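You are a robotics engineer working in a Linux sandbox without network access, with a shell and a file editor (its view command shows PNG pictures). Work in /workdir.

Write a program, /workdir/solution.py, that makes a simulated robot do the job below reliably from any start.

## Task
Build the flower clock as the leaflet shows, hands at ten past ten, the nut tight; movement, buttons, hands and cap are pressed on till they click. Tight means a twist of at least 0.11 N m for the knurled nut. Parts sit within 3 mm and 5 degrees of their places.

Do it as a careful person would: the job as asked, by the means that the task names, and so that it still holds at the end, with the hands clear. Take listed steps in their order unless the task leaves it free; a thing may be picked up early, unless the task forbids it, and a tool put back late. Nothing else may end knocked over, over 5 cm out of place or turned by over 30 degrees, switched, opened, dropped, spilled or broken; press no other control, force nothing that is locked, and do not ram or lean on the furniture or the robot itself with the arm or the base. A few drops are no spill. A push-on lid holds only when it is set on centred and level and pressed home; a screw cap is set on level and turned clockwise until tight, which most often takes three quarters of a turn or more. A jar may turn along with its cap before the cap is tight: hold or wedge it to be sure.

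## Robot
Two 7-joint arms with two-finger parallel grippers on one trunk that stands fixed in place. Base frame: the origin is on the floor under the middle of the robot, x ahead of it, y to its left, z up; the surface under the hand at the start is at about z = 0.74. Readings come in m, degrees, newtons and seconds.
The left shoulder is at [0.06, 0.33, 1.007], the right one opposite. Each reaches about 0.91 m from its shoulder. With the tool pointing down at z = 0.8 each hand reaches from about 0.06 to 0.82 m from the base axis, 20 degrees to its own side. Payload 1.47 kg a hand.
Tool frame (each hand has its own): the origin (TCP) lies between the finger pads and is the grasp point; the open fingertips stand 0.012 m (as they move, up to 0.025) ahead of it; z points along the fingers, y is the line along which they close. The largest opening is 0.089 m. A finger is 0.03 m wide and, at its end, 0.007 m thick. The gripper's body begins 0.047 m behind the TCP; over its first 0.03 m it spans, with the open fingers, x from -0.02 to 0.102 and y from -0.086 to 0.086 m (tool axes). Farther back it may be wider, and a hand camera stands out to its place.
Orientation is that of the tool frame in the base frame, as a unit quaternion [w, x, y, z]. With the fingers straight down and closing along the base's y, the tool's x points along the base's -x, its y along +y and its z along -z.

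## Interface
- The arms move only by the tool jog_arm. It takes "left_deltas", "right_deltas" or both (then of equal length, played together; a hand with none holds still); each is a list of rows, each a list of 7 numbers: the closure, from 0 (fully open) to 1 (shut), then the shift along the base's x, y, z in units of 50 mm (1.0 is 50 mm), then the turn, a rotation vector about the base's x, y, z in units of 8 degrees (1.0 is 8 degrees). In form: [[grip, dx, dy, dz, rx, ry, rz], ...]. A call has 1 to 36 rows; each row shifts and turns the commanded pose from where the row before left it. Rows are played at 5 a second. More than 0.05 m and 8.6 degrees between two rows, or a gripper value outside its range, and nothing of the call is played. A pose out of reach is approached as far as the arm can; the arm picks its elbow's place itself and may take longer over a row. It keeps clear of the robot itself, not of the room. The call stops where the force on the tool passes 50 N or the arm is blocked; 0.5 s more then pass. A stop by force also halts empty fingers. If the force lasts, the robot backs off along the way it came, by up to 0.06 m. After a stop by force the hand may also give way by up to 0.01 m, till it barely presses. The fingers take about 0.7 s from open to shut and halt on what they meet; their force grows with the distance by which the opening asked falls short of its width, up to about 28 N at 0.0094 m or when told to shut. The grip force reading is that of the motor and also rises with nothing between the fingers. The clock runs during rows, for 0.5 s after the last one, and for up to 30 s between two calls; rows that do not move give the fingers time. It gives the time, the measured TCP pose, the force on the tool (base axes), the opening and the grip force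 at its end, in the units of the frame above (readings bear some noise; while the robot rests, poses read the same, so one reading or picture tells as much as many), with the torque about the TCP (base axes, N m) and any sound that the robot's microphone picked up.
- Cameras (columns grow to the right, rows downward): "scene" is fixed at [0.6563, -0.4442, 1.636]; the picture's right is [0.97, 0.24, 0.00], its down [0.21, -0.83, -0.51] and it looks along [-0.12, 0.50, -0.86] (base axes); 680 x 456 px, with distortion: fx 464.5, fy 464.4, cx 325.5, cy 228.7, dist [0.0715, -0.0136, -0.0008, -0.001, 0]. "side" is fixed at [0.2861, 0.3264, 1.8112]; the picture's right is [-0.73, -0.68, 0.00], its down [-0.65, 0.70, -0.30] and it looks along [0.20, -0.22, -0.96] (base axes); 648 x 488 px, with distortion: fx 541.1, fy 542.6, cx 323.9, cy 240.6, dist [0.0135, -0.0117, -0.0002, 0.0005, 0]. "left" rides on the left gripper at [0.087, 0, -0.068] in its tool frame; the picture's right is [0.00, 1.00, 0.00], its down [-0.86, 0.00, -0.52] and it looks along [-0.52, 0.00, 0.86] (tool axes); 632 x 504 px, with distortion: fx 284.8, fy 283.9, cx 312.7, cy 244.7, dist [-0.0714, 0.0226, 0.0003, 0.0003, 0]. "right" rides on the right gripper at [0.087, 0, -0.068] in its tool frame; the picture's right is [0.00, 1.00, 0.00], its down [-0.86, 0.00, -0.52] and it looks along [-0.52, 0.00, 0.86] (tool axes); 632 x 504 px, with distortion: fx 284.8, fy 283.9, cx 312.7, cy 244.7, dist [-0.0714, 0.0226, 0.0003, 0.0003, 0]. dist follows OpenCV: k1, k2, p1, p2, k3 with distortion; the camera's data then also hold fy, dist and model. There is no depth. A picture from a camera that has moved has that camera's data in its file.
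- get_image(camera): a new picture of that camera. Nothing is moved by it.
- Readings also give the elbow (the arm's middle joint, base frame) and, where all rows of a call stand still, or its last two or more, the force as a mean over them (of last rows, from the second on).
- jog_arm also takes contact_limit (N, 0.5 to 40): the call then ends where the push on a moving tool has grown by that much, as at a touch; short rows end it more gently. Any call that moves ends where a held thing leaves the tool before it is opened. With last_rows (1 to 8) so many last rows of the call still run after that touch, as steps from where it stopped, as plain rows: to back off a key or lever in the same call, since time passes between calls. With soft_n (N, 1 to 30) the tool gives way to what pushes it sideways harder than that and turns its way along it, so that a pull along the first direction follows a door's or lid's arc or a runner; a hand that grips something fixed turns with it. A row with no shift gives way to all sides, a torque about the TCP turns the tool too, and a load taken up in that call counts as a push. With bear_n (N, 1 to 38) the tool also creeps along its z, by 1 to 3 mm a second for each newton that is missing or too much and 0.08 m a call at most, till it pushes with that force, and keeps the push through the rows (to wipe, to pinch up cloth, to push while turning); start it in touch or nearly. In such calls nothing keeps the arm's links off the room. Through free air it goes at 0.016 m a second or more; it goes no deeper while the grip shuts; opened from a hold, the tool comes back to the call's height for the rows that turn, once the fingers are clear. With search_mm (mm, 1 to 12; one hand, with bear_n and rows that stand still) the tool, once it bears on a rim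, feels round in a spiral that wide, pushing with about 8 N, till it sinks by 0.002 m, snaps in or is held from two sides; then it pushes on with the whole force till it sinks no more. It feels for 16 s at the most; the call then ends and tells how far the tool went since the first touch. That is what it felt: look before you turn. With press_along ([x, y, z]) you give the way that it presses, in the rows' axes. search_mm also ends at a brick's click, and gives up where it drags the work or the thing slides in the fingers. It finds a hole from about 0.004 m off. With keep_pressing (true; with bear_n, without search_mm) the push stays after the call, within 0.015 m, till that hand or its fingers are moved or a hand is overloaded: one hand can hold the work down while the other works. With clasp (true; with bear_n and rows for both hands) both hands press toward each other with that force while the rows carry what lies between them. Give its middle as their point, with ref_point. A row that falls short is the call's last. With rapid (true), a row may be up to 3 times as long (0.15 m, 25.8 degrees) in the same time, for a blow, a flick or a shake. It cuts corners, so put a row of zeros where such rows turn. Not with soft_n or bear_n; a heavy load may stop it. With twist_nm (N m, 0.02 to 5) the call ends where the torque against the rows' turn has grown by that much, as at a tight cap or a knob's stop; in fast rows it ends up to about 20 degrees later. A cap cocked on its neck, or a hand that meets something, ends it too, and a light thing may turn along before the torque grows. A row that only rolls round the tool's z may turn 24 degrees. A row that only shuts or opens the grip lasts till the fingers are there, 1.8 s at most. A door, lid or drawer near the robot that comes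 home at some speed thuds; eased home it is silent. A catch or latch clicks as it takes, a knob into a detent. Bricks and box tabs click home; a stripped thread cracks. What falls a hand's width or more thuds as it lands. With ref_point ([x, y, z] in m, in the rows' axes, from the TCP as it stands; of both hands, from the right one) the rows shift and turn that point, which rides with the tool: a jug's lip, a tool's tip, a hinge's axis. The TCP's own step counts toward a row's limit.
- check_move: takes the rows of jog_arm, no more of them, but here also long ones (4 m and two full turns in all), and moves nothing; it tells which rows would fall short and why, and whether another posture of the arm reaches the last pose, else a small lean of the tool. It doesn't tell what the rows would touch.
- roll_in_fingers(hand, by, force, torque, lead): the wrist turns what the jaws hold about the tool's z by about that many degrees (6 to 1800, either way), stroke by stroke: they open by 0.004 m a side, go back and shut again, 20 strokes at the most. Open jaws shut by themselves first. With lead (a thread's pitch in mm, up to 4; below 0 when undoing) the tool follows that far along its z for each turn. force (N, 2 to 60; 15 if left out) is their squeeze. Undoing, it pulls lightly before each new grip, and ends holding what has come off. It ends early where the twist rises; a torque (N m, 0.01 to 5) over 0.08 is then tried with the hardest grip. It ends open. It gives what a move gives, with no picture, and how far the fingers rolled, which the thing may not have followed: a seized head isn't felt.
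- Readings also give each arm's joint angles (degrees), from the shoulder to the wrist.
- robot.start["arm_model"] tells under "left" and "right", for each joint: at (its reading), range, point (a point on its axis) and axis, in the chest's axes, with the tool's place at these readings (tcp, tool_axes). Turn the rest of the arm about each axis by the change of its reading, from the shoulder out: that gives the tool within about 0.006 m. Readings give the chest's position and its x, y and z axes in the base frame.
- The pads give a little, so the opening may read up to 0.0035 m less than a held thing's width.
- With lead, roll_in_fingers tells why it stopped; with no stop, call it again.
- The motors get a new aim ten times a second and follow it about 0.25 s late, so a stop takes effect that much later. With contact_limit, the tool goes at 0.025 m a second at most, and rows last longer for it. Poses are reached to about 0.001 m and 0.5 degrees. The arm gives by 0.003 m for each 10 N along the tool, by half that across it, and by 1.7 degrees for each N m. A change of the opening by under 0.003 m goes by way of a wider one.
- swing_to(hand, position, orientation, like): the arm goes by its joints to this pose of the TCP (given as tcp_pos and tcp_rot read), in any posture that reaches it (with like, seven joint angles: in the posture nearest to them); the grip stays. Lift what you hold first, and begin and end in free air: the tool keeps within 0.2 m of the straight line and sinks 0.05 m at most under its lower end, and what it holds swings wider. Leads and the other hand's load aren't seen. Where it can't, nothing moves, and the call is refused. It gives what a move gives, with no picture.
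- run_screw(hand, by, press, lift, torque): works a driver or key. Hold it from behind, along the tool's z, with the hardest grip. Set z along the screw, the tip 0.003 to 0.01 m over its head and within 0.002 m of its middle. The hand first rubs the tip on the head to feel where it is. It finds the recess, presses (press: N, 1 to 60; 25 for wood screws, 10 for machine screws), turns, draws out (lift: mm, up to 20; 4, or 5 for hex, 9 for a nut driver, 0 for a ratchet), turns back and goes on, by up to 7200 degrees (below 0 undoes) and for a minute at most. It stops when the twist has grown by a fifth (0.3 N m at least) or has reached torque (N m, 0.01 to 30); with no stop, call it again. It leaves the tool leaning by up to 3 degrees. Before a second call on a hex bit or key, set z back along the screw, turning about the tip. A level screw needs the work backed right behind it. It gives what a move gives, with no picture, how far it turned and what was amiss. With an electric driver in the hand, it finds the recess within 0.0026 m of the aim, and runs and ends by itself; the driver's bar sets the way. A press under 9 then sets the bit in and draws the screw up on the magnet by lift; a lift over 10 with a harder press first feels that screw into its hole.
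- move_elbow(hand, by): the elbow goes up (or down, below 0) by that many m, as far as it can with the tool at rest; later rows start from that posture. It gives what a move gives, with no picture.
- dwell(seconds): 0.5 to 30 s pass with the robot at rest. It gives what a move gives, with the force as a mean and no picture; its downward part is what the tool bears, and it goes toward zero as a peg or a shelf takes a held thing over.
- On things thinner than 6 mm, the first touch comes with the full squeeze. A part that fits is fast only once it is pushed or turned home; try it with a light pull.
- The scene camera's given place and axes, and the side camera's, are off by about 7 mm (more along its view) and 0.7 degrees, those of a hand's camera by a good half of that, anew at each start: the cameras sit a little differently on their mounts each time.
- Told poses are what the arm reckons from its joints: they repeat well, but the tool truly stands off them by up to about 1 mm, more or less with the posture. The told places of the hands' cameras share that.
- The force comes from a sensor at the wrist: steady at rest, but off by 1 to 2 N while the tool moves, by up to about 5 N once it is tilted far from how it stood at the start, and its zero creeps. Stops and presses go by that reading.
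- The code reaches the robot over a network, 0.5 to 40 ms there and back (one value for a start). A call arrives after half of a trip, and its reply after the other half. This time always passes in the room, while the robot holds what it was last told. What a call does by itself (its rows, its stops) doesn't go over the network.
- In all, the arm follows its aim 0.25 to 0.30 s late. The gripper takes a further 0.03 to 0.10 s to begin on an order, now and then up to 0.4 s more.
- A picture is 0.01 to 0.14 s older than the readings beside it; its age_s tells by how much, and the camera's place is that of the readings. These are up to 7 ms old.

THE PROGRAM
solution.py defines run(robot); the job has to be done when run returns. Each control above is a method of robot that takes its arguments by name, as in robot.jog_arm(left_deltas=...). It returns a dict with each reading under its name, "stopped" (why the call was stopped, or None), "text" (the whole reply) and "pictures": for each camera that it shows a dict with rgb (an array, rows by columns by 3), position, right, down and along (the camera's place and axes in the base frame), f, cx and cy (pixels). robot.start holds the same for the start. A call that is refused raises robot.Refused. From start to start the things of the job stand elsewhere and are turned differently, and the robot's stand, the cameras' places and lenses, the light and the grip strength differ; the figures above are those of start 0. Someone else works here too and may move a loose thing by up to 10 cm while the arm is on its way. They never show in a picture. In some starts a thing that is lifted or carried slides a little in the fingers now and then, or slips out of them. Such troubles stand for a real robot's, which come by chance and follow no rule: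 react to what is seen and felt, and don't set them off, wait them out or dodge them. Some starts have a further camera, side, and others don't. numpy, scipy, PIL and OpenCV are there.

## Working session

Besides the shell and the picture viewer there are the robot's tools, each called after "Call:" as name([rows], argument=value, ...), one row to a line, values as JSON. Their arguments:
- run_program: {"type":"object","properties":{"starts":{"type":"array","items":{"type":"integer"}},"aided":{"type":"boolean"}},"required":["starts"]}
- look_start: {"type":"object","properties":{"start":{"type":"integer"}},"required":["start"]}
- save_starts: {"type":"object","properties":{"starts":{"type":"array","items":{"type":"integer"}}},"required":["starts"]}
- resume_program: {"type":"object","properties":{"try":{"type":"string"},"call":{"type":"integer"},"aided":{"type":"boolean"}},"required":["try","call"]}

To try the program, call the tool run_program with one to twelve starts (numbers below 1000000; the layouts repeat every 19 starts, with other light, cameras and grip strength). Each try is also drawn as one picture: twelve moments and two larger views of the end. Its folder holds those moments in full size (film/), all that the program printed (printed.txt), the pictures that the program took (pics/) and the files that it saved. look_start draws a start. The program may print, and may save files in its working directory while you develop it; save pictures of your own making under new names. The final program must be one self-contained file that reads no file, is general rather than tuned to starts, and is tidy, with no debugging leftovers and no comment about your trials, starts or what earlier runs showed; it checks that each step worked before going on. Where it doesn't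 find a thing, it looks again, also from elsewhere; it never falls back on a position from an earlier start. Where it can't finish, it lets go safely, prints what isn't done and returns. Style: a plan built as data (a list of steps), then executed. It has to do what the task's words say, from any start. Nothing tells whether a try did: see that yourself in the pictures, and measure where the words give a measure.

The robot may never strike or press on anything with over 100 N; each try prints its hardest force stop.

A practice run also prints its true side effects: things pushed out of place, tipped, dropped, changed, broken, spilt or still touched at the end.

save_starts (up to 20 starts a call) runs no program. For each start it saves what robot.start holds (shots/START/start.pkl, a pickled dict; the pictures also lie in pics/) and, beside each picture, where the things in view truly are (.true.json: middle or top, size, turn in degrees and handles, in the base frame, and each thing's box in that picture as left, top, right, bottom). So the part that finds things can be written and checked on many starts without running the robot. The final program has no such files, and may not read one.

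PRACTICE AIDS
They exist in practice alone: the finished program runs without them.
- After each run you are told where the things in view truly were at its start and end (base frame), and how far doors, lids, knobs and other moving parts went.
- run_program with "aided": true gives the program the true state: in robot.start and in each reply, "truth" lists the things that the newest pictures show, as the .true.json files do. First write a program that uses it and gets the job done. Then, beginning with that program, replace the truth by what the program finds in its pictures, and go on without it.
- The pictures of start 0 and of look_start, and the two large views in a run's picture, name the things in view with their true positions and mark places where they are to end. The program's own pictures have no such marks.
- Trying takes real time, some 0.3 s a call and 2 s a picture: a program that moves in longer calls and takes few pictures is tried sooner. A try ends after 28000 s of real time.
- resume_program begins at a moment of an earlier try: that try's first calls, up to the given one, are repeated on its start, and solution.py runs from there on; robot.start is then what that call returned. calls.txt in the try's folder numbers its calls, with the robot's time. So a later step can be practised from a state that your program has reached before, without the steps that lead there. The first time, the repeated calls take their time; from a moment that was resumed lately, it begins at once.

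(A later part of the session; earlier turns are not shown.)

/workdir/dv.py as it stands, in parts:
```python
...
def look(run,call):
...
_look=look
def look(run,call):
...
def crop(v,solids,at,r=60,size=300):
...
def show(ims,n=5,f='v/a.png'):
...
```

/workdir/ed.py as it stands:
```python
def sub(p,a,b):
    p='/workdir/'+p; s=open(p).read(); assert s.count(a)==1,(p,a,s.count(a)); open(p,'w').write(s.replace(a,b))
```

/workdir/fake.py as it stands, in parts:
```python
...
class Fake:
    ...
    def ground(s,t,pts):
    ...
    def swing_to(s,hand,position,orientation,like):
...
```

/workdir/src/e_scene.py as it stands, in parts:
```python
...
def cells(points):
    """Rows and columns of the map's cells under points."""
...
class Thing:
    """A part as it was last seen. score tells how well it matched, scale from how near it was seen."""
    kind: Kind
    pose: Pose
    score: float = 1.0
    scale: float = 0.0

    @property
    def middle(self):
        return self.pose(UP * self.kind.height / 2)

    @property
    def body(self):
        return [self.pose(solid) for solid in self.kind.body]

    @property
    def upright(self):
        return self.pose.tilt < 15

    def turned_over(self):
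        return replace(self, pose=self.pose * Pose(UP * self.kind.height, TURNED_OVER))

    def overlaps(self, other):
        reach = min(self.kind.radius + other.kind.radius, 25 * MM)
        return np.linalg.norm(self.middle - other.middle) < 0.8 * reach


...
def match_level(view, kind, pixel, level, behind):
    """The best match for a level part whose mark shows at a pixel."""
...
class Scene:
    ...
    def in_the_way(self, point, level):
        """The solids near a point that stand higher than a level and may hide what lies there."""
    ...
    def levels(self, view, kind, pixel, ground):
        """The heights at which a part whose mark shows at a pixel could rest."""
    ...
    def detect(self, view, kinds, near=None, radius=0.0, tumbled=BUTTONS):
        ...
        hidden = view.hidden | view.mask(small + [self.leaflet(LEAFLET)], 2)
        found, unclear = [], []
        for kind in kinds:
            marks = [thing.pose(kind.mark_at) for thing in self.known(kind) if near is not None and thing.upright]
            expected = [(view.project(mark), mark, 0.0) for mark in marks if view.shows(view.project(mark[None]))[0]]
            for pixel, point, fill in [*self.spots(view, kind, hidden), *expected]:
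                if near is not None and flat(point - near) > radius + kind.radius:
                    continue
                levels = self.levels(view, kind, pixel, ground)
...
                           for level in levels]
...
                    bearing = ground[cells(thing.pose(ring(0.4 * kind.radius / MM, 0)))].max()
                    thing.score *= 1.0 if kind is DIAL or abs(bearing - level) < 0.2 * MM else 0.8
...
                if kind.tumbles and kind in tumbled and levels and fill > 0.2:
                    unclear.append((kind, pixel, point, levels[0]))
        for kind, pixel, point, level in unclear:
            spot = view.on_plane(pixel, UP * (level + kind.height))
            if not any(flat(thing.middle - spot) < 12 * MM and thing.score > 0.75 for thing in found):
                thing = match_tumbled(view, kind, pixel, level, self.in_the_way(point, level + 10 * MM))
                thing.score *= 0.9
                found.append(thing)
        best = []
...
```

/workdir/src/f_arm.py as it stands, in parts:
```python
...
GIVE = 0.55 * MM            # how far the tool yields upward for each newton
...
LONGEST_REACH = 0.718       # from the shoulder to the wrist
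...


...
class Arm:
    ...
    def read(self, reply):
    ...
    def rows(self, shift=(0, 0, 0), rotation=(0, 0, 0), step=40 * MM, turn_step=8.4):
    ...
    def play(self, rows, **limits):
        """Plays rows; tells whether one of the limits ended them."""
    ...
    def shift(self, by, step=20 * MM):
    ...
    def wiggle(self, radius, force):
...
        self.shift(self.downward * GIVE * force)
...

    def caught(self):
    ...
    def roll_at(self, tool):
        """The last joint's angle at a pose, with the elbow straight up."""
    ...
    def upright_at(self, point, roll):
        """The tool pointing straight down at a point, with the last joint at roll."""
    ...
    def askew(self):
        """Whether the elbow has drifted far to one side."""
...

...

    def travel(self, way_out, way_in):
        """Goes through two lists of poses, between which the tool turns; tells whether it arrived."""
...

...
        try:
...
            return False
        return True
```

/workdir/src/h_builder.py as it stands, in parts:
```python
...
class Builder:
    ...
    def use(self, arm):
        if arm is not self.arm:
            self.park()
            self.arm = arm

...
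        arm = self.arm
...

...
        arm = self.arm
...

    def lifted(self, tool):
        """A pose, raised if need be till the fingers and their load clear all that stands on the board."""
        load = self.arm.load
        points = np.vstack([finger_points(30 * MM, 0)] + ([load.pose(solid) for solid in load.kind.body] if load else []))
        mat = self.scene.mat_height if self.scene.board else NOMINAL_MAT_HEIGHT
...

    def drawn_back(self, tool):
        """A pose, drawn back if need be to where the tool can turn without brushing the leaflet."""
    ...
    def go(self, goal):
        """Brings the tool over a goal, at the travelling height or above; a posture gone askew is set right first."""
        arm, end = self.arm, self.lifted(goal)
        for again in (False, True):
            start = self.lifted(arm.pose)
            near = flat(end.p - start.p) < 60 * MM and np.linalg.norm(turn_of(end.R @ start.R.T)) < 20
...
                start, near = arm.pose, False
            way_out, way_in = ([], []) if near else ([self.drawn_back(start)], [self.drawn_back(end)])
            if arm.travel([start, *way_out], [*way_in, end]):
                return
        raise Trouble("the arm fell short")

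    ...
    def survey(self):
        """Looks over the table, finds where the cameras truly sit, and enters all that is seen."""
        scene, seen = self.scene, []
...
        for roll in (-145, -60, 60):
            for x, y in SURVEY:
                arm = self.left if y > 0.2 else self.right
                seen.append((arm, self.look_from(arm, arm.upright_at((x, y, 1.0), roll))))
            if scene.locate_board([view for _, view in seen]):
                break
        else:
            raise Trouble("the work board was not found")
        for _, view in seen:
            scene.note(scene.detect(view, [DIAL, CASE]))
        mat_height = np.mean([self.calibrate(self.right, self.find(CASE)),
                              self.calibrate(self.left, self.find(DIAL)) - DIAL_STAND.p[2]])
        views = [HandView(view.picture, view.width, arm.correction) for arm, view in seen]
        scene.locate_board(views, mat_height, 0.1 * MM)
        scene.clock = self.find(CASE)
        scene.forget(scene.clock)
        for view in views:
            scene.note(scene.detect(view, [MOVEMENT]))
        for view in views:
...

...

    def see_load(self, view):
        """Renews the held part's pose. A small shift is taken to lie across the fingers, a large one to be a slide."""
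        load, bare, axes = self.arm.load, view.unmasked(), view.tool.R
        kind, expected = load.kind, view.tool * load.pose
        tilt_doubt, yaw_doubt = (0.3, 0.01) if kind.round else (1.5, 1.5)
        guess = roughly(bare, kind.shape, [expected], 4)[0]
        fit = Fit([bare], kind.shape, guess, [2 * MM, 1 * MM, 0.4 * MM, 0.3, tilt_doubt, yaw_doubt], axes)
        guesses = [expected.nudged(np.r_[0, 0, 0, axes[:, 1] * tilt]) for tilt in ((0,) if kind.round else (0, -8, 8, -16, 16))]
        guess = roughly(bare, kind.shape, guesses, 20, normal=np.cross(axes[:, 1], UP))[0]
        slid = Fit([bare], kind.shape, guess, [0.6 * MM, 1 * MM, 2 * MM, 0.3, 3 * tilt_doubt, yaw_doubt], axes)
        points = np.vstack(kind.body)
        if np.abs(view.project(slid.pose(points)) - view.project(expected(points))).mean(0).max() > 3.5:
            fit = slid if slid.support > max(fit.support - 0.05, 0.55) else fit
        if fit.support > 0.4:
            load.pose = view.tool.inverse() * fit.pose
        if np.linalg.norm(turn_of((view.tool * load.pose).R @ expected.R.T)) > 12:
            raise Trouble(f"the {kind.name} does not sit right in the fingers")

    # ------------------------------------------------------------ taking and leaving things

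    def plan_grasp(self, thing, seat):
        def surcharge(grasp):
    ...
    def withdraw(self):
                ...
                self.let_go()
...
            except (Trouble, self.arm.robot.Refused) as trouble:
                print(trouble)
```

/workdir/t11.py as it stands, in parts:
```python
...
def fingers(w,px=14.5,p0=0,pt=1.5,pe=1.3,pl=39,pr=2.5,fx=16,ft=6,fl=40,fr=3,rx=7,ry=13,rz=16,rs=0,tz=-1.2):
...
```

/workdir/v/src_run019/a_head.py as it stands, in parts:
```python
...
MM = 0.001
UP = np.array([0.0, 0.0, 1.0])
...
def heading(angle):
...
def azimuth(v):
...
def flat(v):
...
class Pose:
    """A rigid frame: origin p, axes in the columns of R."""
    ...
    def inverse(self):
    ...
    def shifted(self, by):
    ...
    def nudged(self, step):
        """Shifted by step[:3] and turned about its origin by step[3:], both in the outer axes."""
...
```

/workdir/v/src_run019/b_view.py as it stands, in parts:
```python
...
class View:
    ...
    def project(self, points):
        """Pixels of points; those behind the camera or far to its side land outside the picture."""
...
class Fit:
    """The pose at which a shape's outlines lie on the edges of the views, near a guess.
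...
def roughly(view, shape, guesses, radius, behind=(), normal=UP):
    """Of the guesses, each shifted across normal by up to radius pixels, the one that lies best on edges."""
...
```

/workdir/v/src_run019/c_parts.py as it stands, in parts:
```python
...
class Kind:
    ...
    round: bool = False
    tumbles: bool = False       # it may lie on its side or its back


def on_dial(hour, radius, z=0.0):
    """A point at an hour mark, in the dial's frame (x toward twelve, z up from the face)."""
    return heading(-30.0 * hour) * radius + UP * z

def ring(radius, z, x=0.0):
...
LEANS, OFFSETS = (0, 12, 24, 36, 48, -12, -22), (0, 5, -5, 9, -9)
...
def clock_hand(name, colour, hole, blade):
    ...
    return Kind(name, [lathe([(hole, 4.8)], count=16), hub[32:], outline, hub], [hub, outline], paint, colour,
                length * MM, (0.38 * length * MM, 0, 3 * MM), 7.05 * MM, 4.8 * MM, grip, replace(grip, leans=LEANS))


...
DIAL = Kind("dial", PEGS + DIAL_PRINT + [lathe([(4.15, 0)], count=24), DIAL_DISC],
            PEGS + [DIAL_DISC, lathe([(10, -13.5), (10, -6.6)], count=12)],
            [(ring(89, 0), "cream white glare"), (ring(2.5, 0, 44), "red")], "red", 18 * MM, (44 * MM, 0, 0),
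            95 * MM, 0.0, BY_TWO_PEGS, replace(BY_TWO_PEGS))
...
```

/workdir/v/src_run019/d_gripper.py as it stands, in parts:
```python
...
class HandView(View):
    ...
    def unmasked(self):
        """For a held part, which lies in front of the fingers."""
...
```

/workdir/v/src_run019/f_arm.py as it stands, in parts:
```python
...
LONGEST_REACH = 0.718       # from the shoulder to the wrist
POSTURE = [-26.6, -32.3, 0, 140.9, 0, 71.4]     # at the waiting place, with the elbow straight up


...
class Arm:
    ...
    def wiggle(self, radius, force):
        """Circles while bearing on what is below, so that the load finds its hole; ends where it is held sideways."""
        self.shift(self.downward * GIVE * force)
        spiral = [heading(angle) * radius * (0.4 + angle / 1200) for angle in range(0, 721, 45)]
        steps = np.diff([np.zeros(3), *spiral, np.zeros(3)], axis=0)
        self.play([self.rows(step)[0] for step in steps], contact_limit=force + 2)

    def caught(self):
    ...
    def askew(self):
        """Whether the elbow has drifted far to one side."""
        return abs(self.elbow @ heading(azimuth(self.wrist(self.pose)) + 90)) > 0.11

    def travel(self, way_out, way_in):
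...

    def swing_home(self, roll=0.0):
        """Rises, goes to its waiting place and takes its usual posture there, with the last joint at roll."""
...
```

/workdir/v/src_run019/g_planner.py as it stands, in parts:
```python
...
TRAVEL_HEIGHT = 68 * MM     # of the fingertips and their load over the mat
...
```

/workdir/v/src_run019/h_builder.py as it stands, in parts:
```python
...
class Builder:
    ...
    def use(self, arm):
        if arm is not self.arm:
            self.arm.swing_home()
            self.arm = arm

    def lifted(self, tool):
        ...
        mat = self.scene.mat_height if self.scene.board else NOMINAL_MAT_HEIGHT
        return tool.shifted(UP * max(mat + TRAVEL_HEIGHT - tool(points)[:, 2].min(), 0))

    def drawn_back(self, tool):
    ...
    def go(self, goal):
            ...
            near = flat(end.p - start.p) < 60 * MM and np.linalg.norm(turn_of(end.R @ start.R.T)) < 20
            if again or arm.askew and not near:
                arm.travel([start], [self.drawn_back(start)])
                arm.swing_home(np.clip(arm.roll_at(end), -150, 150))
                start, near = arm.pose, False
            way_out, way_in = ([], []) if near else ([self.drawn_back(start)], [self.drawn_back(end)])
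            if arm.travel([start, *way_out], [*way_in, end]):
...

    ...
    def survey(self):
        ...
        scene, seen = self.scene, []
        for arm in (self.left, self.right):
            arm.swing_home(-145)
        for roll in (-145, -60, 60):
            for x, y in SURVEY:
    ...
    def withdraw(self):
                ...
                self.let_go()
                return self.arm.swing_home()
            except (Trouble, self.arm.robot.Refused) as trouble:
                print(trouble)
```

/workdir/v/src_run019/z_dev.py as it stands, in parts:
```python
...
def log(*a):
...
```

View /workdir/v/a.png

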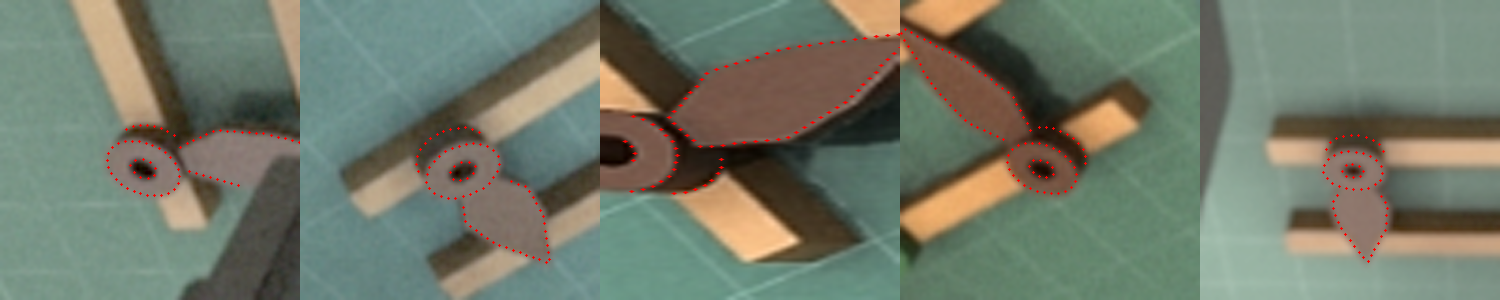

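```bash
cd /workdir; cp -r src v/src_run019; python - <<'E'
from ed import sub
# ---- scene: one match for each spot
sub('src/e_scene.py','''                levels = self.levels(view, kind, pixel, ground)
                for level in levels:
                    behind = self.in_the_way(point, level) if large else []
                    thing = match_level(view, kind, pixel, level, behind)
                    bearing = ground[cells(thing.pose(ring(0.4 * kind.radius / MM, 0)))].max()
                    thing.score *= 1.0 if kind is DIAL or abs(bearing - level) < 0.2 * MM else 0.8
                    found.append(thing)
''','''                levels = self.levels(view, kind, pixel, ground)
                matches = [match_level(view, kind, pixel, level, self.in_the_way(point, level) if large else [])
                           for level in levels]
                for thing, level in zip(matches, levels):
                    bearing = ground[cells(thing.pose(ring(0.4 * kind.radius / MM, 0)))].max()
                    thing.score *= 1.0 if kind is DIAL or abs(bearing - level) < 0.2 * MM else 0.8
                found += sorted(matches, key=lambda thing: thing.score)[-1:]
''')
# ---- arm
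sub('src/f_arm.py','''POSTURE = [-26.6, -32.3, 0, 140.9, 0, 71.4]     # at the waiting place, with the elbow straight up
''','''SWINGING_HEIGHT = 0.91      # of the TCP
''')
sub('src/f_arm.py','''    pose: Pose


def tool_yaw''','''    pose: Pose

    def __post_init__(self):
        self.as_taken = self.pose


def tool_yaw''')
sub('src/f_arm.py','''        """Circles while bearing on what is below, so that the load finds its hole; ends where it is held sideways."""
        self.shift(self.downward * GIVE * force)
        spiral = [heading(angle) * radius * (0.4 + angle / 1200) for angle in range(0, 721, 45)]
        steps = np.diff([np.zeros(3), *spiral, np.zeros(3)], axis=0)
        self.play([self.rows(step)[0] for step in steps], contact_limit=force + 2)
''','''        """Rubs to and fro across what is below, so that the load finds its hole; ends where it is held sideways."""
        self.shift(self.downward * GIVE * force)
        rosette = [heading(angle) * radius * np.sin(np.radians(3 * angle)) for angle in range(0, 181, 6)]
        self.play([self.rows(step)[0] for step in np.diff(rosette, axis=0)], contact_limit=force + 2)
''')
sub('src/f_arm.py','''        return abs(self.elbow @ heading(azimuth(self.wrist(self.pose)) + 90)) > 0.11
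''','''        return abs(self.elbow @ heading(azimuth(self.wrist(self.pose)) + 90)) > 0.06

    def within_reach(self, tool):
        """A pose, drawn toward the shoulder if it is too far from it."""
        wrist = self.wrist(tool)
        excess = flat(wrist) - np.sqrt((LONGEST_REACH + 3 * MM) ** 2 - wrist[2] ** 2)
        return tool.shifted(-heading(azimuth(wrist)) * max(excess, 0))
''')
s=open('src/f_arm.py').read()
i=s.index('    def swing_home')
s=s[:i]+'''    def swing(self, goal):
        """Goes by its joints to a pose, arriving with the elbow straight up; tells whether there was a way."""
        x, y, z, w = Rotation.from_matrix(goal.R).as_quat().tolist()
        like = [-self.side * azimuth(self.wrist(goal)), 10, 0, 100, 0, 70, float(self.roll_at(goal))]
        try:
            self.read(self.robot.swing_to(hand=self.hand, position=goal.p.tolist(), orientation=[w, x, y, z], like=like))
        except self.robot.Refused:
            return False
        return True
'''
open('src/f_arm.py','w').write(s)
# ---- builder: getting about
sub('src/h_builder.py','''            self.arm.swing_home()
            self.arm = arm
''','''            self.park()
            self.arm = arm

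    def park(self, roll=0.0):
        """Takes the arm to its waiting place at the side."""
        arm = self.arm
        home = arm.upright_at(arm.home, roll)
        if not self.swing(home):
            arm.travel([arm.pose], [home])
            arm.swing(home)

    def swing(self, goal):
        """Rises, and swings to high over a goal; tells whether there was a way."""
        arm = self.arm
        start, end = (self.drawn_back(tool.shifted(UP * max(SWINGING_HEIGHT - tool.p[2], 0))) for tool in (arm.pose, goal))
        if arm.pose.p[2] < SWINGING_HEIGHT - 5 * MM or flat(start.p - arm.pose.p) > 5 * MM:
            arm.travel([self.lifted(arm.pose)], [arm.within_reach(start)])
        return arm.swing(arm.within_reach(end))
''')
sub('src/h_builder.py','''        return tool.shifted(UP * max(mat + TRAVEL_HEIGHT - tool(points)[:, 2].min(), 0))
''','''        return self.arm.within_reach(tool.shifted(UP * max(mat + TRAVEL_HEIGHT - tool(points)[:, 2].min(), 0)))
''')
sub('src/h_builder.py','''            if again or arm.askew and not near:
                arm.travel([start], [self.drawn_back(start)])
                arm.swing_home(np.clip(arm.roll_at(end), -150, 150))
                start, near = arm.pose, False
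''','''            if again or arm.askew and not (near or arm.load):
                self.swing(end)
                start, near = arm.pose, False
''')
sub('src/h_builder.py','''        for arm in (self.left, self.right):
            arm.swing_home(-145)
''','''        for self.arm in (self.right, self.left):
            self.park(-145)
''')
sub('src/h_builder.py','''                return self.arm.swing_home()
''','''                return self.park()
''')
E
grep -n "swing_home" src/*.py; sed -n 1,200p fake.py | head -120
```

```text
"""crude offline stand-in for the robot, to exercise the program's logic: python fake.py start [slip=p] [shove=p] [until=n]"""
import sys,os,glob,json,pickle,subprocess
A=dict(x.split('=') for x in sys.argv[2:]); S=int(sys.argv[1]); out=f'/tmp/fake{S}'; subprocess.run(f'rm -rf {out}; mkdir -p {out}; python /workdir/build.py out={out}/s.py until={A.get("until",99)} >/dev/null',shell=True); os.chdir(out)
exec(compile(open('s.py').read(),out+'/s.py','exec'))
rng=np.random.default_rng(S+int(A.get('seed',0)))
def truth(s):
    T={}
    for f in glob.glob(f'/workdir/shots/{s}/pics/*.true.json'):
        for t in json.load(open(f))['things']: T[(t['name'],tuple(t['centre']))]=t
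    return list(T.values())
def rgb(n):
    c=COLOURS[n.split()[0]]; h=(c[0]+c[1])/2%360; s=(c[2]+min(c[3],.8))/2; v=(c[4]+min(c[5],1.1))/2
    return cv2.cvtColor(np.float32([[[h,s,v]]]),cv2.COLOR_HSV2RGB)[0,0]*255
class Refused(Exception): pass
class Fake:
    Refused=Refused
    def __init__(s):
        st=pickle.load(open(f'/workdir/shots/{S}/start.pkl','rb')); s.cam=st['pictures']; s.t=0
        T=truth(S); d=np.array([t for t in T if 'dial' in t['name']][0]['centre']); c=np.r_[d[:2]-[.01,.3],.749]
        s.board=Pose(c+[.01,0,0]); s.leaflet=Pose(s.board((.21,0,-.009))); s.case=Thing(CASE,Pose(c)); K={k.name:k for k in _ALLK}
        s.things=[s.case,Thing(DIAL,Pose.level(s.board(DIAL_STAND.p),35)),Thing(HOUR_HAND,Pose.level(c+[.07,-.275,.008],-90)),Thing(MINUTE_HAND,Pose.level(c+[.121,-.275,.008],-90))]
        for t in T:
            n=t['name'].replace('flower ','').replace('clock ','').replace('knurled ','')
            if n not in K or n in('dial','case','hour hand','minute hand'): continue
            k=K[n]; p=np.array(t['centre'])
            if k is MOVEMENT: s.things.append(Thing(k,Pose.level((*(p-heading(t['yaw']+90)*.006)[:2],t['foot_top_z'][0]),t['yaw']+90))); continue
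            R=turn(UP*t['yaw'])@turn((0,t.get('tilt',0),0))
            if 20<t.get('tilt',0)<60:
                q=s.board.inverse()(p); o=azimuth((np.sign(q[0]),0) if abs(q[0])-.16>abs(q[1])-.42 else (0,np.sign(q[1]))); R=turn(UP*o)@turn((0,t['tilt'],0))
            if t.get('tilt',0)==0: p[2]=t['foot_top_z'][0]+k.height/2
            s.things.append(Thing(k,Pose(p-R[:,2]*k.height/2,R)))
        for k,n,p in [(b,3,None) for b in BUTTONS]+[(CAP,1,None),(NUT,1,0)]:
            while sum(t.kind is k for t in s.things)<n:
                q=s.board(np.r_[rng.uniform(-.13,.1),rng.uniform(-.38,-.1),0])
                if all(flat(t.pose.p-q)>t.kind.radius+.04 for t in s.things): s.things.append(Thing(k,Pose(q))); print('added',k.name)
        s.fixed=stamp(np.full(GRID.shape[:2],.74,np.float32),map(s.board,[MAT]+FIXTURES)); s.fast=set(); s.thread=4.5*MM; s.a={}
        for h in('left','right'):
            w,x,y,z=st[h+'_tcp_rot']; P=Pose(st[h+'_tcp_pos'],Rotation.from_quat([x,y,z,w]).as_matrix())
            s.a[h]=dict(cmd=P,pose=P,w=OPEN,g=0,held=None,q=st[h+'_joint angles'][6],F=0,T=0,side=1 if h=='left' else -1)
        s.start=s.reply()
    def reply(s,stopped=None,heard=None):
        r=dict(time=s.t,stopped=stopped)
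        if heard: r['heard']=heard
        for h,a in s.a.items():
            x,y,z,w=Rotation.from_matrix(a['pose'].R).as_quat()
            r.update({h+'_tcp_pos':list(a['pose'].p+[.001,-.0007,0]),h+'_tcp_rot':[w,x,y,z],h+'_gripper_width':a['w'],h+'_grasp_force':a['g'],h+'_wrist_force':[0,0,round(float(a['F']),1)],h+'_ft_torque':[0,0,round(a['T'],2)],h+'_joint angles':[0]*6+[a['q']],h+'_elbow':[.06,.33*a['side'],1.3]})
        return r
    def seat(s,t):
        for st in _plan():
            if st.kind is t.kind:
                P=s.case.pose*Pose(UP*(0 if st.kind in(MOVEMENT,RUBBER_WASHER,DIAL) else .032))*st.seat
                if flat(P.p-t.pose.p)<.012: return st,P
        return None,None
    def ground(s,t,pts):
        H=stamp(s.fixed,[x for o in s.things if o is not t and o.kind.radius>.02 and flat(o.pose.p-pts[0])<.2 for x in o.body if np.ptp(x[:,0])>.01]); return (H[cells(pts)]-pts[:,2]).max()
    def pen(s,a,P):
        tips=P(box((-12,12),(a['w']*500+1,-a['w']*500-1),(tip_reach(a['w'])*1000,)))
        pen=s.ground(a['held'] and a['held'][0],tips)-.002*(a['w']>.05) if tips[:,2].min()<.785 else -1
        if a['held']:
            t,rel=a['held']; t.pose=P*rel; st,Q=s.seat(t)
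            if st:
                z=Q.p[2]+(st.entry if flat(Q.p-t.pose.p)>.001 and t.pose.p[2]>Q.p[2]+st.entry-.004 and not a.get('in') else s.thread if t.kind is NUT else 0)
                a['in']=t.pose.p[2]<Q.p[2]+st.entry-.0005 and (z<Q.p[2]+st.entry or t.kind is NUT and flat(Q.p-t.pose.p)<.001 or a.get('in')); pen=max(pen,z-t.pose.p[2])
            elif t.pose.p[2]<.8: pen=max(pen,s.ground(t,np.vstack(t.body)))
        return pen
    def drop(s,a):
        t=a['held'][0]; a['held']=None; a['in']=False; st,Q=s.seat(t)
        if st and flat(Q.p-t.pose.p)<.003: t.pose=Pose.level(Q.p+UP*(s.thread if t.kind is NUT else 0),t.pose.yaw); return
        if t.pose.tilt<50: t.pose=t.pose.levelled()
        elif t.pose.tilt<130: t.pose=Pose(t.pose.p,turn(UP*azimuth(t.pose.R[:,2]))@turn((0,90,0)))
        t.pose=t.pose.shifted(UP*s.ground(t,np.vstack(t.body)))
    def jog_arm(s,left_deltas=None,right_deltas=None,contact_limit=None,twist_nm=None,**k):
        h='left' if left_deltas else 'right'; a=s.a[h]; rows=np.array(left_deltas or right_deltas); F0,T0=a['F'],a['T']; heard=[]; sh=np.array([.06,.33*a['side'],1.007])
        assert len(rows)<=36 and 0<=rows[:,0].min() and rows[:,0].max()<=1
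        for r in rows:
            assert np.linalg.norm(r[1:4])<=1.0001 and np.linalg.norm(r[4:])*8<=(24 if not r[1:6].any() or np.linalg.norm(r[4:6])<.01 else 8.6),r
            w=(1-r[0])*OPEN; s.t+=max(.2,np.linalg.norm(r[1:4])*2*bool(contact_limit))
            if a['held'] and w>a['w']+.001: s.drop(a)
            if not a['held']:
                w0=a['w']; a['w'],a['g']=w,.2
                for t in s.things:
                    for g in(t.kind.grip,t.kind.carry):
                        if g and w<g.width<w0 and not a['held'] and any(np.all(abs(q)<(.014,(w0-g.width)/2,.03)) and q[2]<tip_reach(g.width)+.003 for q in (a['pose'].inverse()(t.pose(p)) for p,_ in g.sites)):
                            rel=a['pose'].inverse()*t.pose
                            if t.kind is not DIAL and t not in s.fast: rel.p[1]=0
                            a['held']=(t,rel); a['w'],a['g']=g.width-.0005,5 if g.gentle else 25
            elif rng.random()<float(A.get('slip',0)) and a['pose'].p[2]>.83: print('  FAKE slip',a['held'][0].kind.name); s.drop(a); a['w'],a['g']=w,.2
            n=int(max(1,np.linalg.norm(r[1:4])*50/(.7 if contact_limit else 50),abs(r[6])*8/3*bool(twist_nm)))
            for _ in range(n):
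                old=a['cmd']; a['cmd']=P=old.nudged(np.r_[r[1:4]*.05,r[4:]*8]/n); wr=lambda P:P.p-.247*P.R[:,2]-sh
                dy=wrap(tool_yaw(P)-tool_yaw(old)); a['q']+=a['side']*(dy-wrap(azimuth(wr(P))-azimuth(wr(old))))
                if abs(a['q'])>175: print('  FAKE q7',a['q'],where())
                if np.linalg.norm(wr(P))>.73: print('  FAKE reach',round(np.linalg.norm(wr(P)),3),mm(P.p),where())
                t=a['held'] and a['held'][0]
                if t and t.kind is NUT and a['F']>0 and a.get('in'): s.thread+=dy/360*.00075
                a['T']=max(.01,-s.thread/.00075*8*.2) if t and t.kind is NUT and dy<0 else a['T']*(dy==0 and bool(t))
                pen=max(s.pen(a,P),0); was=a['F']; a['F']=pen/GIVE
                a['pose']=Pose((*a['pose'].p[:2],P.p[2]+pen),P.R) if pen and was else P.shifted(UP*pen)
                if t:
                    t.pose=a['pose']*a['held'][1]; st,Q=s.seat(t)
                    if st and a.get('in') and a['F']>4.5 and t not in s.fast and st.force and t.kind is not NUT: s.fast.add(t); heard.append('snap')
                why='contact' if contact_limit and a['F']-F0>contact_limit else 'twist' if twist_nm and a['T']-T0>twist_nm else 'force' if a['F']>50 else None
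                if why:
                    if why!='twist': a['cmd']=a['pose'].shifted(-UP*.0002); a['F']=.4
                    s.t+=.5; return s.reply(why,heard)
        s.t+=.5; return s.reply(None,heard)
    def swing_to(s,hand,position,orientation,like):
        w,x,y,z=orientation; a=s.a[hand]; a['cmd']=a['pose']=P=Pose(position,Rotation.from_quat([x,y,z,w]).as_matrix()); a['q']=like[6]; s.t+=3; return s.reply()
    def get_image(s,camera):
        a=s.a[camera]; C=a['pose']*CAMERA_MOUNT; pic=dict(s.cam[camera],position=C.p,right=C.R[:,0],down=C.R[:,1],along=C.R[:,2]); v=View(pic); im=np.zeros_like(v.rgb); im[:]=(150,140,150)
        if rng.random()<float(A.get('shove',0)):
            t=rng.choice([t for t in s.things if t.kind.radius<.02 and not s.seat(t)[0] and not any(b['held'] and b['held'][0] is t for b in s.a.values())] or [None])
            q=s.board(np.r_[rng.uniform(-.13,.1),rng.uniform(-.38,-.1),0])
            if t and all(flat(o.pose.p-q)>o.kind.radius+.04 for o in s.things): t.pose=Pose(q); print('  FAKE shove',t.kind.name)
        def fill(x,c):
            if ((x-C.p)@C.R[:,2]).min()<.01: x=x[(x-C.p)@C.R[:,2]>.01]
            if len(x)>2: cv2.fillConvexPoly(im,cv2.convexHull(np.round(v.project(x)*16).astype(np.int32)),tuple(map(float,c)),cv2.LINE_AA,4)
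        def big(x,c,n=12):
            lo,hi=x.min(0),x.max(0); X=np.linspace(lo,hi,n+1)
            for i in range(n):
```

```bash
cd /workdir; python - <<'E'
from ed import sub
s=open('src/h_builder.py').read()
i=s.index('    def see_load'); j=s.index('    # ------------------------------------------------------------ taking and leaving')
s=s[:i]+'''    def see_load(self, view):
        """Renews the held part's pose; tells whether it sits as it was taken or has slid down between the fingers."""
        load, bare, axes = self.arm.load, view.unmasked(), view.tool.R
        kind, taken = load.kind, view.tool * load.as_taken
        tilt_doubt, yaw_doubt = (0.3, 0.01) if kind.round else (1.5, 1.5)
        guess = roughly(bare, kind.shape, kind.swivelled(taken), 3)[0]
        fit = Fit([bare], kind.shape, guess, [2 * MM, 1 * MM, 0.4 * MM, 0.3, tilt_doubt, yaw_doubt], axes)
        guesses = [pose.nudged(np.r_[0, 0, 0, axes[:, 1] * tilt]) for tilt in (0, -8, 8, -16, 16) for pose in kind.swivelled(taken)]
        guess = roughly(bare, kind.shape, guesses, 24, normal=np.cross(axes[:, 1], UP))[0]
        slid = Fit([bare], kind.shape, guess, [0.6 * MM, 1 * MM, 2 * MM, 0.3, 4, yaw_doubt], axes)
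        points = np.vstack(kind.body)
        moved = np.linalg.norm(view.project(slid.pose(points)) - view.project(taken(points)), axis=1).mean()
        if moved > 4 and slid.support > max(fit.support + 0.05, 0.5):
            fit = slid
        if fit.support > 0.4:
            load.pose = view.tool.inverse() * fit.pose
        change = load.as_taken.inverse() * load.pose
        self.dbg = (round(moved, 1), round(slid.support, 2), round(fit.support, 2), fit is slid)
        return fit.support > 0.3 and np.linalg.norm(change.p) < 3 * MM and change.tilt < 5

'''+s[j:]
open('src/h_builder.py','w').write(s)
sub('src/c_parts.py','''    tumbles: bool = False       # it may lie on its side or its back
''','''    tumbles: bool = False       # it may lie on its side or its back
    swivel: int = 0             # how far it may turn unawares, when it is held by a round hub

    def swivelled(self, pose):
        return [pose * Pose.level((0, 0, 0), yaw) for yaw in range(-self.swivel, self.swivel + 1, 3)]
''')
sub('src/c_parts.py','''7.05 * MM, 4.8 * MM, grip, replace(grip, leans=LEANS))''','''7.05 * MM, 4.8 * MM, grip, replace(grip, leans=LEANS),
                swivel=15)''')
E
cat > t30.py <<'E'
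from dv import *
import re,sys
from multiprocessing import Pool
def f(run):
    out=[];first=None
    for l in open(f'runs/{run}/log.txt'):
        if 'close_on' in l: first=None
        if 'get_image' in l and 'line_up' in l:
            c=int(l.split()[0]); b,v=_look(run,c); ld=b.arm.load
            if not hasattr(ld,'as_taken'):
                first=first or ld.pose; ld.as_taken=first
            t=time.time(); ok=b.see_load(v); ch=ld.as_taken.inverse()*ld.pose
            out.append((run,c,ld.kind.name,ok,(ld.pose.p-ld.as_taken.p)*1000,ch.tilt,ch.yaw,b.dbg,time.time()-t))
    return out
from dv import _look
runs=sorted(x.split('/')[1] for x in glob.glob(f'runs/{sys.argv[1]}_start*'))
R=sum(Pool(2).map(f,runs),[])
for k in dict.fromkeys(r[2].split()[-1] if 'button' in r[2] else r[2] for r in R):
    x=[r for r in R if k in r[2] and r[3]]
    print(k,len(x),'dx %.1f+-%.1f'%(np.mean([r[4][0] for r in x]),np.std([r[4][0] for r in x])),'max tilt %.1f'%max(r[5] for r in x),'moved max',max(r[7][0] for r in x),'sup min %.2f'%min(r[7][2] for r in x),'t %.1f'%max(r[8] for r in x))
for r in R:
    if not r[3] or r[7][3] or abs(r[6])>3: print(r[0][4:],r[1],r[2],r[3],r[4].round(1),'t%.1f y%.1f'%r[5:7],*r[7])
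E
python t30.py 019
```

```text
movement 15 dx -0.1+-0.5 max tilt 1.0 moved max 4.1 sup min 0.74 t 0.3
rubber washer 8 dx -1.3+-0.3 max tilt 0.3 moved max 3.9 sup min 0.72 t 0.2
dial 9 dx 0.1+-0.4 max tilt 0.4 moved max 14.6 sup min 0.96 t 0.3
brass washer 6 dx -0.6+-0.4 max tilt 0.2 moved max 1.6 sup min 0.72 t 0.2
nut 16 dx 0.4+-0.5 max tilt 4.7 moved max 3.7 sup min 0.78 t 1.6
button 69 dx -0.2+-0.7 max tilt 0.3 moved max 5.3 sup min 0.45 t 0.2
hour hand 4 dx 0.1+-0.2 max tilt 0.4 moved max 0.5 sup min 0.74 t 2.1
minute hand 9 dx 0.7+-0.4 max tilt 4.7 moved max 3.7 sup min 0.79 t 1.6
cap 3 dx 0.2+-0.1 max tilt 0.0 moved max 2.2 sup min 0.85 t 0.1
start3 296 yellow button False [ 0.5 -0.1 -4.5] t2.2 y-0.0 6.8 0.88 0.88 True
start3 299 yellow button False [ 0.8  0.1 -4. ] t0.7 y-0.0 6.1 0.74 0.74 True
start3 625 minute hand True [0.3 0.1 0.1] t4.7 y-10.0 3.6 0.81 0.79 False
start3 627 minute hand True [0.3 0.  0.2] t4.4 y-10.1 3.7 0.84 0.83 False
start3 629 minute hand True [0.3 0.1 0.2] t4.3 y-10.2 3.7 0.8 0.82 False
start3 631 minute hand True [0.4 0.2 0.1] t4.5 y-10.2 3.7 0.85 0.85 False
start3 633 minute hand True [0.3 0.1 0.2] t4.6 y-10.1 3.7 0.82 0.85 False
start5 38 movement False [ 0.5 -0.   4.9] t0.6 y-0.0 11.0 0.74 0.74 True
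start5 40 movement False [ 0.4 -0.2  7.9] t3.2 y-0.1 14.6 0.54 0.54 True
```

```bash
cd /workdir; X='seen_at|see_clock|swing|travel' W=165 ./L 019_start3 '=== step 6 ' 0 62
```

```text
=== step 6 yellow button at 1 after call 218
 plan_grasp: yellow button (574.2 -132.3 749.2) y-0.0 t0.0 s0.98: right grip (574.3 -132.3 778.5) yaw 180 lean 12 in(-6.2 0.0 28.7) ground True play 0.006
 inspect: yellow button (574.2 -132.3 749.2) y-0.0 t0.0 s0.98 -> yellow button (574.9 -132.2 749.2) y-0.0 t0.0 s0.99
 plan_grasp: yellow button (574.9 -132.2 749.2) y-0.0 t0.0 s0.99: right grip (575.0 -132.2 778.6) yaw 180 lean 12 in(-6.2 0.0 28.7) ground True play 0.006
222 356s r grasp.move 4r d(-0.4 0.1 -50.5) -> (575.2 -130.2 792.3) F[0.3,0.2,-0.1] w35.7 g0.1 q38,-42,52 
223 359s r grasp.feel 9r d(-0.2 -0.6 -14.4) cl2.0 -> (575.0 -131.3 777.9) F[0.2,-0.1,-0.4] w35.7 g0.0 q36,-44,54 
224 360s r grasp.close_on 1r d(0.0 0.0 0.0) -> (575.0 -131.3 778.0) F[0.0,-0.1,-0.6] w23.6 g28.3 q36,-44,54 
 see_load: (-6.6 0.1 29.1) y-0.0 t167.7 world (696.7 25.4 816.7) y28.6 t0.1 [sup 0.87 n119 b-0.41]
 gap: 34.9 off (-0.4 -0.4 34.9)
227 365s r bring.feel 8r d(0.4 0.4 -28.7) cl2.0 -> (698.1 27.3 817.1) F[0.5,0.4,-0.2] w23.6 g28.4 q41,-42,19 
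 see_load: (-6.4 0.1 29.2) y0.0 t167.8 world (697.8 25.8 787.7) y28.5 t0.1 [sup 0.75 n119 b-0.24]
 gap: 6.1 off (0.9 0.1 6.1)
229 367s r settles.feel 8r d(-0.9 -0.1 -11.1) cl4 -> (697.4 26.9 812.2) F[-0.2,-0.4,0.2] w23.6 g28.0 q40,-42,19 STOP7 
 gap: 1.2 off (0.4 -0.3 1.2)
230 368s r press.feel 5r d(-1.4 -0.8 -7.5) cl5.0 -> (697.0 26.5 811.7) F[-0.2,-0.5,0.7] w23.6 g28.1 q40,-42,20 STOP4 
231 370s r press.feel 8r d(-2.5 -1.4 -13.0) cl10.0 -> (697.0 26.6 811.6) F[-0.3,-0.8,1.3] w23.6 g28.1 q40,-42,19 STOP7 
232 373s r press.feel 11r d(-3.6 -2.0 -18.5) cl15.0 -> (697.2 26.7 811.7) F[0.9,-0.2,1.6] Tz-0.02 w23.6 g28.1 q40,-42,20 STOP9 
233 374s r press.caught.ease.shift 2r d(0.2 0.1 1.1) -> (696.9 26.7 811.8) F[0.9,0.0,0.9] Tz-0.04 w23.6 g27.5 q39,-42,19 
234 375s r press.caught.ease.shift 2r d(0.2 0.1 0.8) -> (697.0 26.8 812.0) F[0.6,0.3,0.2] Tz-0.03 w23.6 g28.4 q39,-42,19 
235 376s r press.caught 4r d(0.0 0.0 3.0) -> (697.1 26.7 815.0) F[0.1,0.3,-0.7] Tz-0.02 w23.6 g28.1 q40,-41,19 
236 377s r caught 4r d(0.0 0.0 3.0) -> (696.9 27.0 817.6) F[0.0,0.4,-0.6] Tz-0.02 w23.6 g28.0 q40,-41,18 
238 381s r set_down.move 4r d(-0.1 -0.5 -48.2) -> (556.6 -146.6 798.9) F[0.1,0.5,-0.3] Tz-0.02 w0.0 g22.7 q44,-39,28 
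239 382s r open_to 1r d(0.0 0.0 0.0) -> (556.6 -146.6 799.0) F[0.0,0.4,-0.3] w8.1 g0.0 q44,-39,28 
 plan_grasp: yellow button (659.9 -339.3 749.2) y0.0 t0.0 s0.95: right grip (660.0 -339.2 778.6) yaw -150 lean 12 in(-6.2 -0.0 28.7) ground True play 0.006
 inspect: yellow button (659.9 -339.3 749.2) y0.0 t0.0 s0.95 -> yellow button (660.0 -338.7 749.3) y0.0 t0.0 s0.97
 plan_grasp: yellow button (660.0 -338.7 749.3) y0.0 t0.0 s0.97: right grip (660.1 -338.6 778.6) yaw -150 lean 12 in(-6.2 -0.0 28.7) ground True play 0.006
257 417s r grasp.move 4r d(-0.6 0.0 -51.1) -> (659.8 -337.2 792.7) F[0.2,0.2,-0.1] w36.0 g0.1 q27,-16,-23 
258 419s r grasp.feel 9r d(0.4 -0.3 -14.6) cl2.0 -> (659.8 -337.5 778.2) F[0.4,-0.1,-0.3] w36.0 g0.1 q26,-17,-22 
259 420s r grasp.close_on 1r d(0.0 0.0 0.0) -> (659.8 -337.5 778.1) F[0.4,-0.2,-0.4] Tz0.02 w23.6 g28.0 q26,-17,-22 
 see_load: (-6.9 0.1 29.2) y30.6 t167.7 world (696.8 25.8 816.6) y-1.0 t0.2 [sup 0.89 n120 b-0.50]
 gap: 35.0 off (-0.3 -0.3 35.0)
262 426s r bring.feel 8r d(0.3 0.3 -28.8) cl2.0 -> (698.2 27.8 816.8) F[0.2,0.2,-0.5] w23.6 g28.4 q23,-24,11 
 see_load: (-6.4 0.1 29.2) y30.6 t167.7 world (698.2 26.4 787.5) y-1.0 t0.2 [sup 0.71 n119 b-0.24]
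 gap: 5.9 off (1.0 0.6 5.9)
264 428s r settles.feel 8r d(-1.0 -0.6 -10.9) cl4 -> (697.2 27.2 812.5) F[0.1,0.0,0.4] w23.6 g27.9 q22,-24,11 STOP6 
 gap: 1.5 off (0.1 0.0 1.5)
265 429s r press.feel 5r d(-1.4 -0.8 -7.5) cl5.0 -> (697.1 26.9 812.2) F[-0.1,-0.5,0.8] w23.6 g27.7 q22,-24,11 STOP4 
266 431s r press.feel 8r d(-2.5 -1.4 -13.0) cl10.0 -> (697.1 26.8 811.7) F[0.6,-1.5,1.2] Tz-0.02 w23.6 g27.6 q22,-24,11 STOP7 
267 433s r press.feel 11r d(-3.6 -2.0 -18.5) cl15.0 -> (697.0 27.1 811.6) F[-0.4,-0.8,1.7] w23.6 g28.1 q22,-23,11 STOP9 
268 434s r press.caught.ease.shift 2r d(0.2 0.1 1.1) -> (697.1 27.1 811.8) F[0.7,0.0,0.3] w23.6 g27.5 q22,-23,11 
269 436s r press.caught 4r d(0.0 0.0 3.0) -> (697.2 27.1 814.9) F[0.3,0.3,-0.4] w23.6 g28.3 q22,-23,11 
270 437s r caught 4r d(0.0 0.0 3.0) -> (697.0 26.9 817.8) F[0.6,0.3,-0.5] w23.6 g27.9 q22,-23,11 
272 441s r set_down.move 4r d(0.5 -0.7 -48.4) -> (556.8 -146.6 797.9) F[0.4,0.1,-0.1] w23.6 g27.3 q22,-18,14 
273 443s r set_down.feel 10r d(0.0 0.0 -26.0) cl2.0 -> (556.5 -146.2 788.5) F[0.5,0.3,0.0] w23.6 g27.7 q21,-19,14 STOP5 
274 444s r set_down.release.open_to 1r d(0.0 0.0 0.0) -> (556.5 -146.2 788.4) F[0.6,0.1,-0.3] w30.4 g0.0 q21,-19,14 
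275 444s r open_to 1r d(0.0 0.0 0.0) -> (556.6 -146.2 788.5) F[0.7,0.1,-0.3] w38.4 g0.1 q21,-19,14 
 plan_grasp: yellow button (556.3 -147.4 759.2) y-10.0 t0.0 s2.00: right grip (556.5 -147.3 788.5) yaw -145 lean 12 in(-6.2 -0.0 28.7) ground True play 0.006
 inspect: yellow button (556.3 -147.4 759.2) y-10.0 t0.0 s2.00 -> yellow button (555.9 -146.5 756.0) y-3.7 t0.0 s0.87
 plan_grasp: yellow button (555.9 -146.5 756.0) y-3.7 t0.0 s0.87: right grip (556.0 -146.4 785.3) yaw -139 lean 12 in(-6.2 0.0 28.7) ground True play 0.006
292 469s r grasp.move 4r d(-0.5 -0.3 -44.5) -> (555.4 -145.4 798.9) F[0.6,0.5,-0.2] w36.0 g0.2 q24,-10,-16 
293 471s r grasp.feel 9r d(0.6 0.3 -14.3) cl2.0 -> (556.4 -145.2 784.0) F[0.7,0.1,-0.3] w36.0 g0.1 q23,-11,-15 
294 472s r grasp.close_on 1r d(0.0 0.0 0.0) -> (556.5 -145.3 784.3) F[0.6,0.3,-0.1] w23.6 g28.0 q23,-11,-16 
 see_load: (-5.8 -0.1 24.3) y45.8 t166.8 world (697.2 26.1 822.0) y-16.2 t1.2 [sup 0.85 n124 b-0.29]
 gap: 40.3 off (0.1 0.1 40.3)
297 478s r bring.feel 9r d(-0.1 -0.1 -34.1) cl2.0 -> (697.4 27.3 812.6) F[0.4,-0.3,-0.4] Tz-0.02 w23.6 g28.0 q16,-17,8 STOP9 
298 479s r bring.shift 2r d(0.0 0.0 3.0) -> (697.3 27.7 815.3) F[0.3,0.1,-0.1] w23.6 g27.1 q16,-17,8 
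 see_load: (-5.1 -0.1 23.7) y45.8 t166.7 world (697.0 26.4 791.4) y-16.2 t1.3 [sup 0.79 n127 b-0.02]
 gap: 9.9 off (-0.0 0.2 9.9)
300 480s r settles.feel 9r d(0.0 -0.2 -12.9) cl4 -> (697.6 27.5 812.5) F[0.3,-0.6,0.0] w23.6 g27.8 q16,-17,8 STOP5 
 gap: 7.3 off (0.4 -0.0 7.3)
301 482s r wiggle.shift 2r d(-0.3 -0.2 -1.6) -> (697.5 27.4 812.4) F[1.7,0.0,2.1] Tz-0.02 w23.6 g28.2 q16,-17,8 
302 486s r wiggle 18r d(0.0 -0.0 0.0) cl5 -> (697.1 27.4 811.4) F[0.3,0.3,-0.2] Tz-0.02 w23.6 g27.9 q16,-17,8 
 gap: 6.2 off (-0.1 -0.0 6.2)
```

```bash
cd /workdir; X='seen_at|see_clock|swing|travel' W=165 ./L 019_start3 '^302 ' 0 22; cat > t33.py <<'E'
from dv import *
ims=[]
for call in (228,263,299):
    b,v=look('019_start3',call)
    ld=b.arm.load; pl=v.tool*ld.pose
    ims.append(crop(v.unmasked(),[pl(s) for s in ld.kind.shape],pl.p,130,520))
show(ims)
E
python t33.py
```

```text
302 486s r wiggle 18r d(0.0 -0.0 0.0) cl5 -> (697.1 27.4 811.4) F[0.3,0.3,-0.2] Tz-0.02 w23.6 g27.9 q16,-17,8 
 gap: 6.2 off (-0.1 -0.0 6.2)
303 487s r settles.feel 6r d(0.0 0.0 -9.2) cl4 -> (697.6 27.7 808.6) F[0.7,0.2,0.4] Tz-0.02 w23.6 g28.4 q16,-17,8 STOP5 
 gap: 3.4 off (0.4 0.2 3.4)
304 489s r press.feel 5r d(-1.4 -0.8 -7.5) cl5.0 -> (697.3 27.5 808.6) F[0.7,0.5,0.3] Tz-0.02 w23.6 g27.7 q16,-17,9 STOP5 
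305 490s r press.feel 8r d(-2.5 -1.4 -13.0) cl10.0 -> (697.2 27.4 808.6) F[0.6,0.4,0.6] Tz-0.02 w23.6 g28.4 q16,-17,9 STOP7 
306 493s r press.feel 11r d(-3.6 -2.0 -18.5) cl15.0 -> (697.1 27.3 808.6) F[0.3,0.0,0.9] w23.6 g27.8 q16,-17,9 STOP9 
307 494s r press.caught.ease.shift 2r d(0.1 0.1 0.6) -> (697.2 27.3 808.7) F[0.6,0.2,-0.2] Tz-0.02 w23.6 g28.2 q16,-16,8 
308 495s r press.caught 4r d(0.0 0.0 3.0) -> (697.5 27.4 811.7) F[0.5,0.2,-0.3] w23.6 g27.9 q16,-16,8 
309 496s r caught 4r d(0.0 0.0 3.0) -> (697.5 27.2 814.8) F[0.6,0.2,-0.4] w23.6 g28.1 q16,-16,8 
311 500s r set_down.move 4r d(0.0 -0.2 -48.0) -> (560.2 -145.8 795.2) F[0.2,0.0,-0.3] w23.6 g28.4 q15,-10,7 
312 502s r set_down.feel 10r d(0.0 0.0 -26.0) cl2.0 -> (560.5 -145.9 786.0) F[0.3,-0.1,0.2] w23.6 g27.9 q15,-11,7 STOP5 
313 503s r set_down.release.open_to 1r d(0.0 0.0 0.0) -> (560.5 -145.9 785.9) F[0.6,-0.1,-0.4] Tz-0.02 w30.7 g0.0 q15,-11,7 
314 504s r open_to 1r d(0.0 0.0 0.0) -> (560.5 -145.9 785.9) F[0.5,-0.2,-0.4] Tz-0.02 w38.7 g0.0 q15,-11,7 
 plan_grasp: yellow button (555.6 -148.9 762.8) y-24.7 t0.0 s2.00: right grip (551.7 -151.7 792.2) yaw -145 lean 12 in(-1.5 0.0 29.7) ground True play 0.006
 inspect: yellow button (555.6 -148.9 762.8) y-24.7 t0.0 s2.00 -> yellow button (554.9 -149.3 757.9) y-1.9 t0.0 s0.88
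 plan_grasp: yellow button (554.9 -149.3 757.9) y-1.9 t0.0 s0.88: right grip (550.7 -151.5 787.2) yaw -152 lean 12 in(-1.5 -0.0 29.7) ground True play 0.006
331 528s r grasp.move 4r d(-0.6 -0.2 -42.2) -> (550.6 -149.9 801.1) F[0.4,0.2,-0.3] w35.3 g0.0 q12,-5,-5 
332 530s r grasp.feel 9r d(0.3 -0.3 -14.5) cl2.0 -> (550.7 -151.0 786.9) F[0.5,0.0,0.0] Tz0.02 w35.3 g0.1 q11,-6,-5 
333 531s r grasp.close_on 1r d(0.0 0.0 0.0) -> (550.7 -151.0 786.9) F[0.6,0.1,-0.1] Tz0.02 w23.6 g27.5 q11,-6,-5 
 see_load: (-1.2 0.0 29.5) y30.6 t167.9 world (697.1 27.8 816.5) y-1.0 t0.1 [sup 0.76 n122 b-0.61]
 gap: 35.0 off (-0.2 0.7 35.0)
336 536s r bring.feel 8r d(0.2 -0.7 -28.8) cl2.0 -> (693.3 25.9 816.9) F[0.5,0.7,-0.7] Tz-0.02 w23.6 g28.3 q10,-10,5 
```

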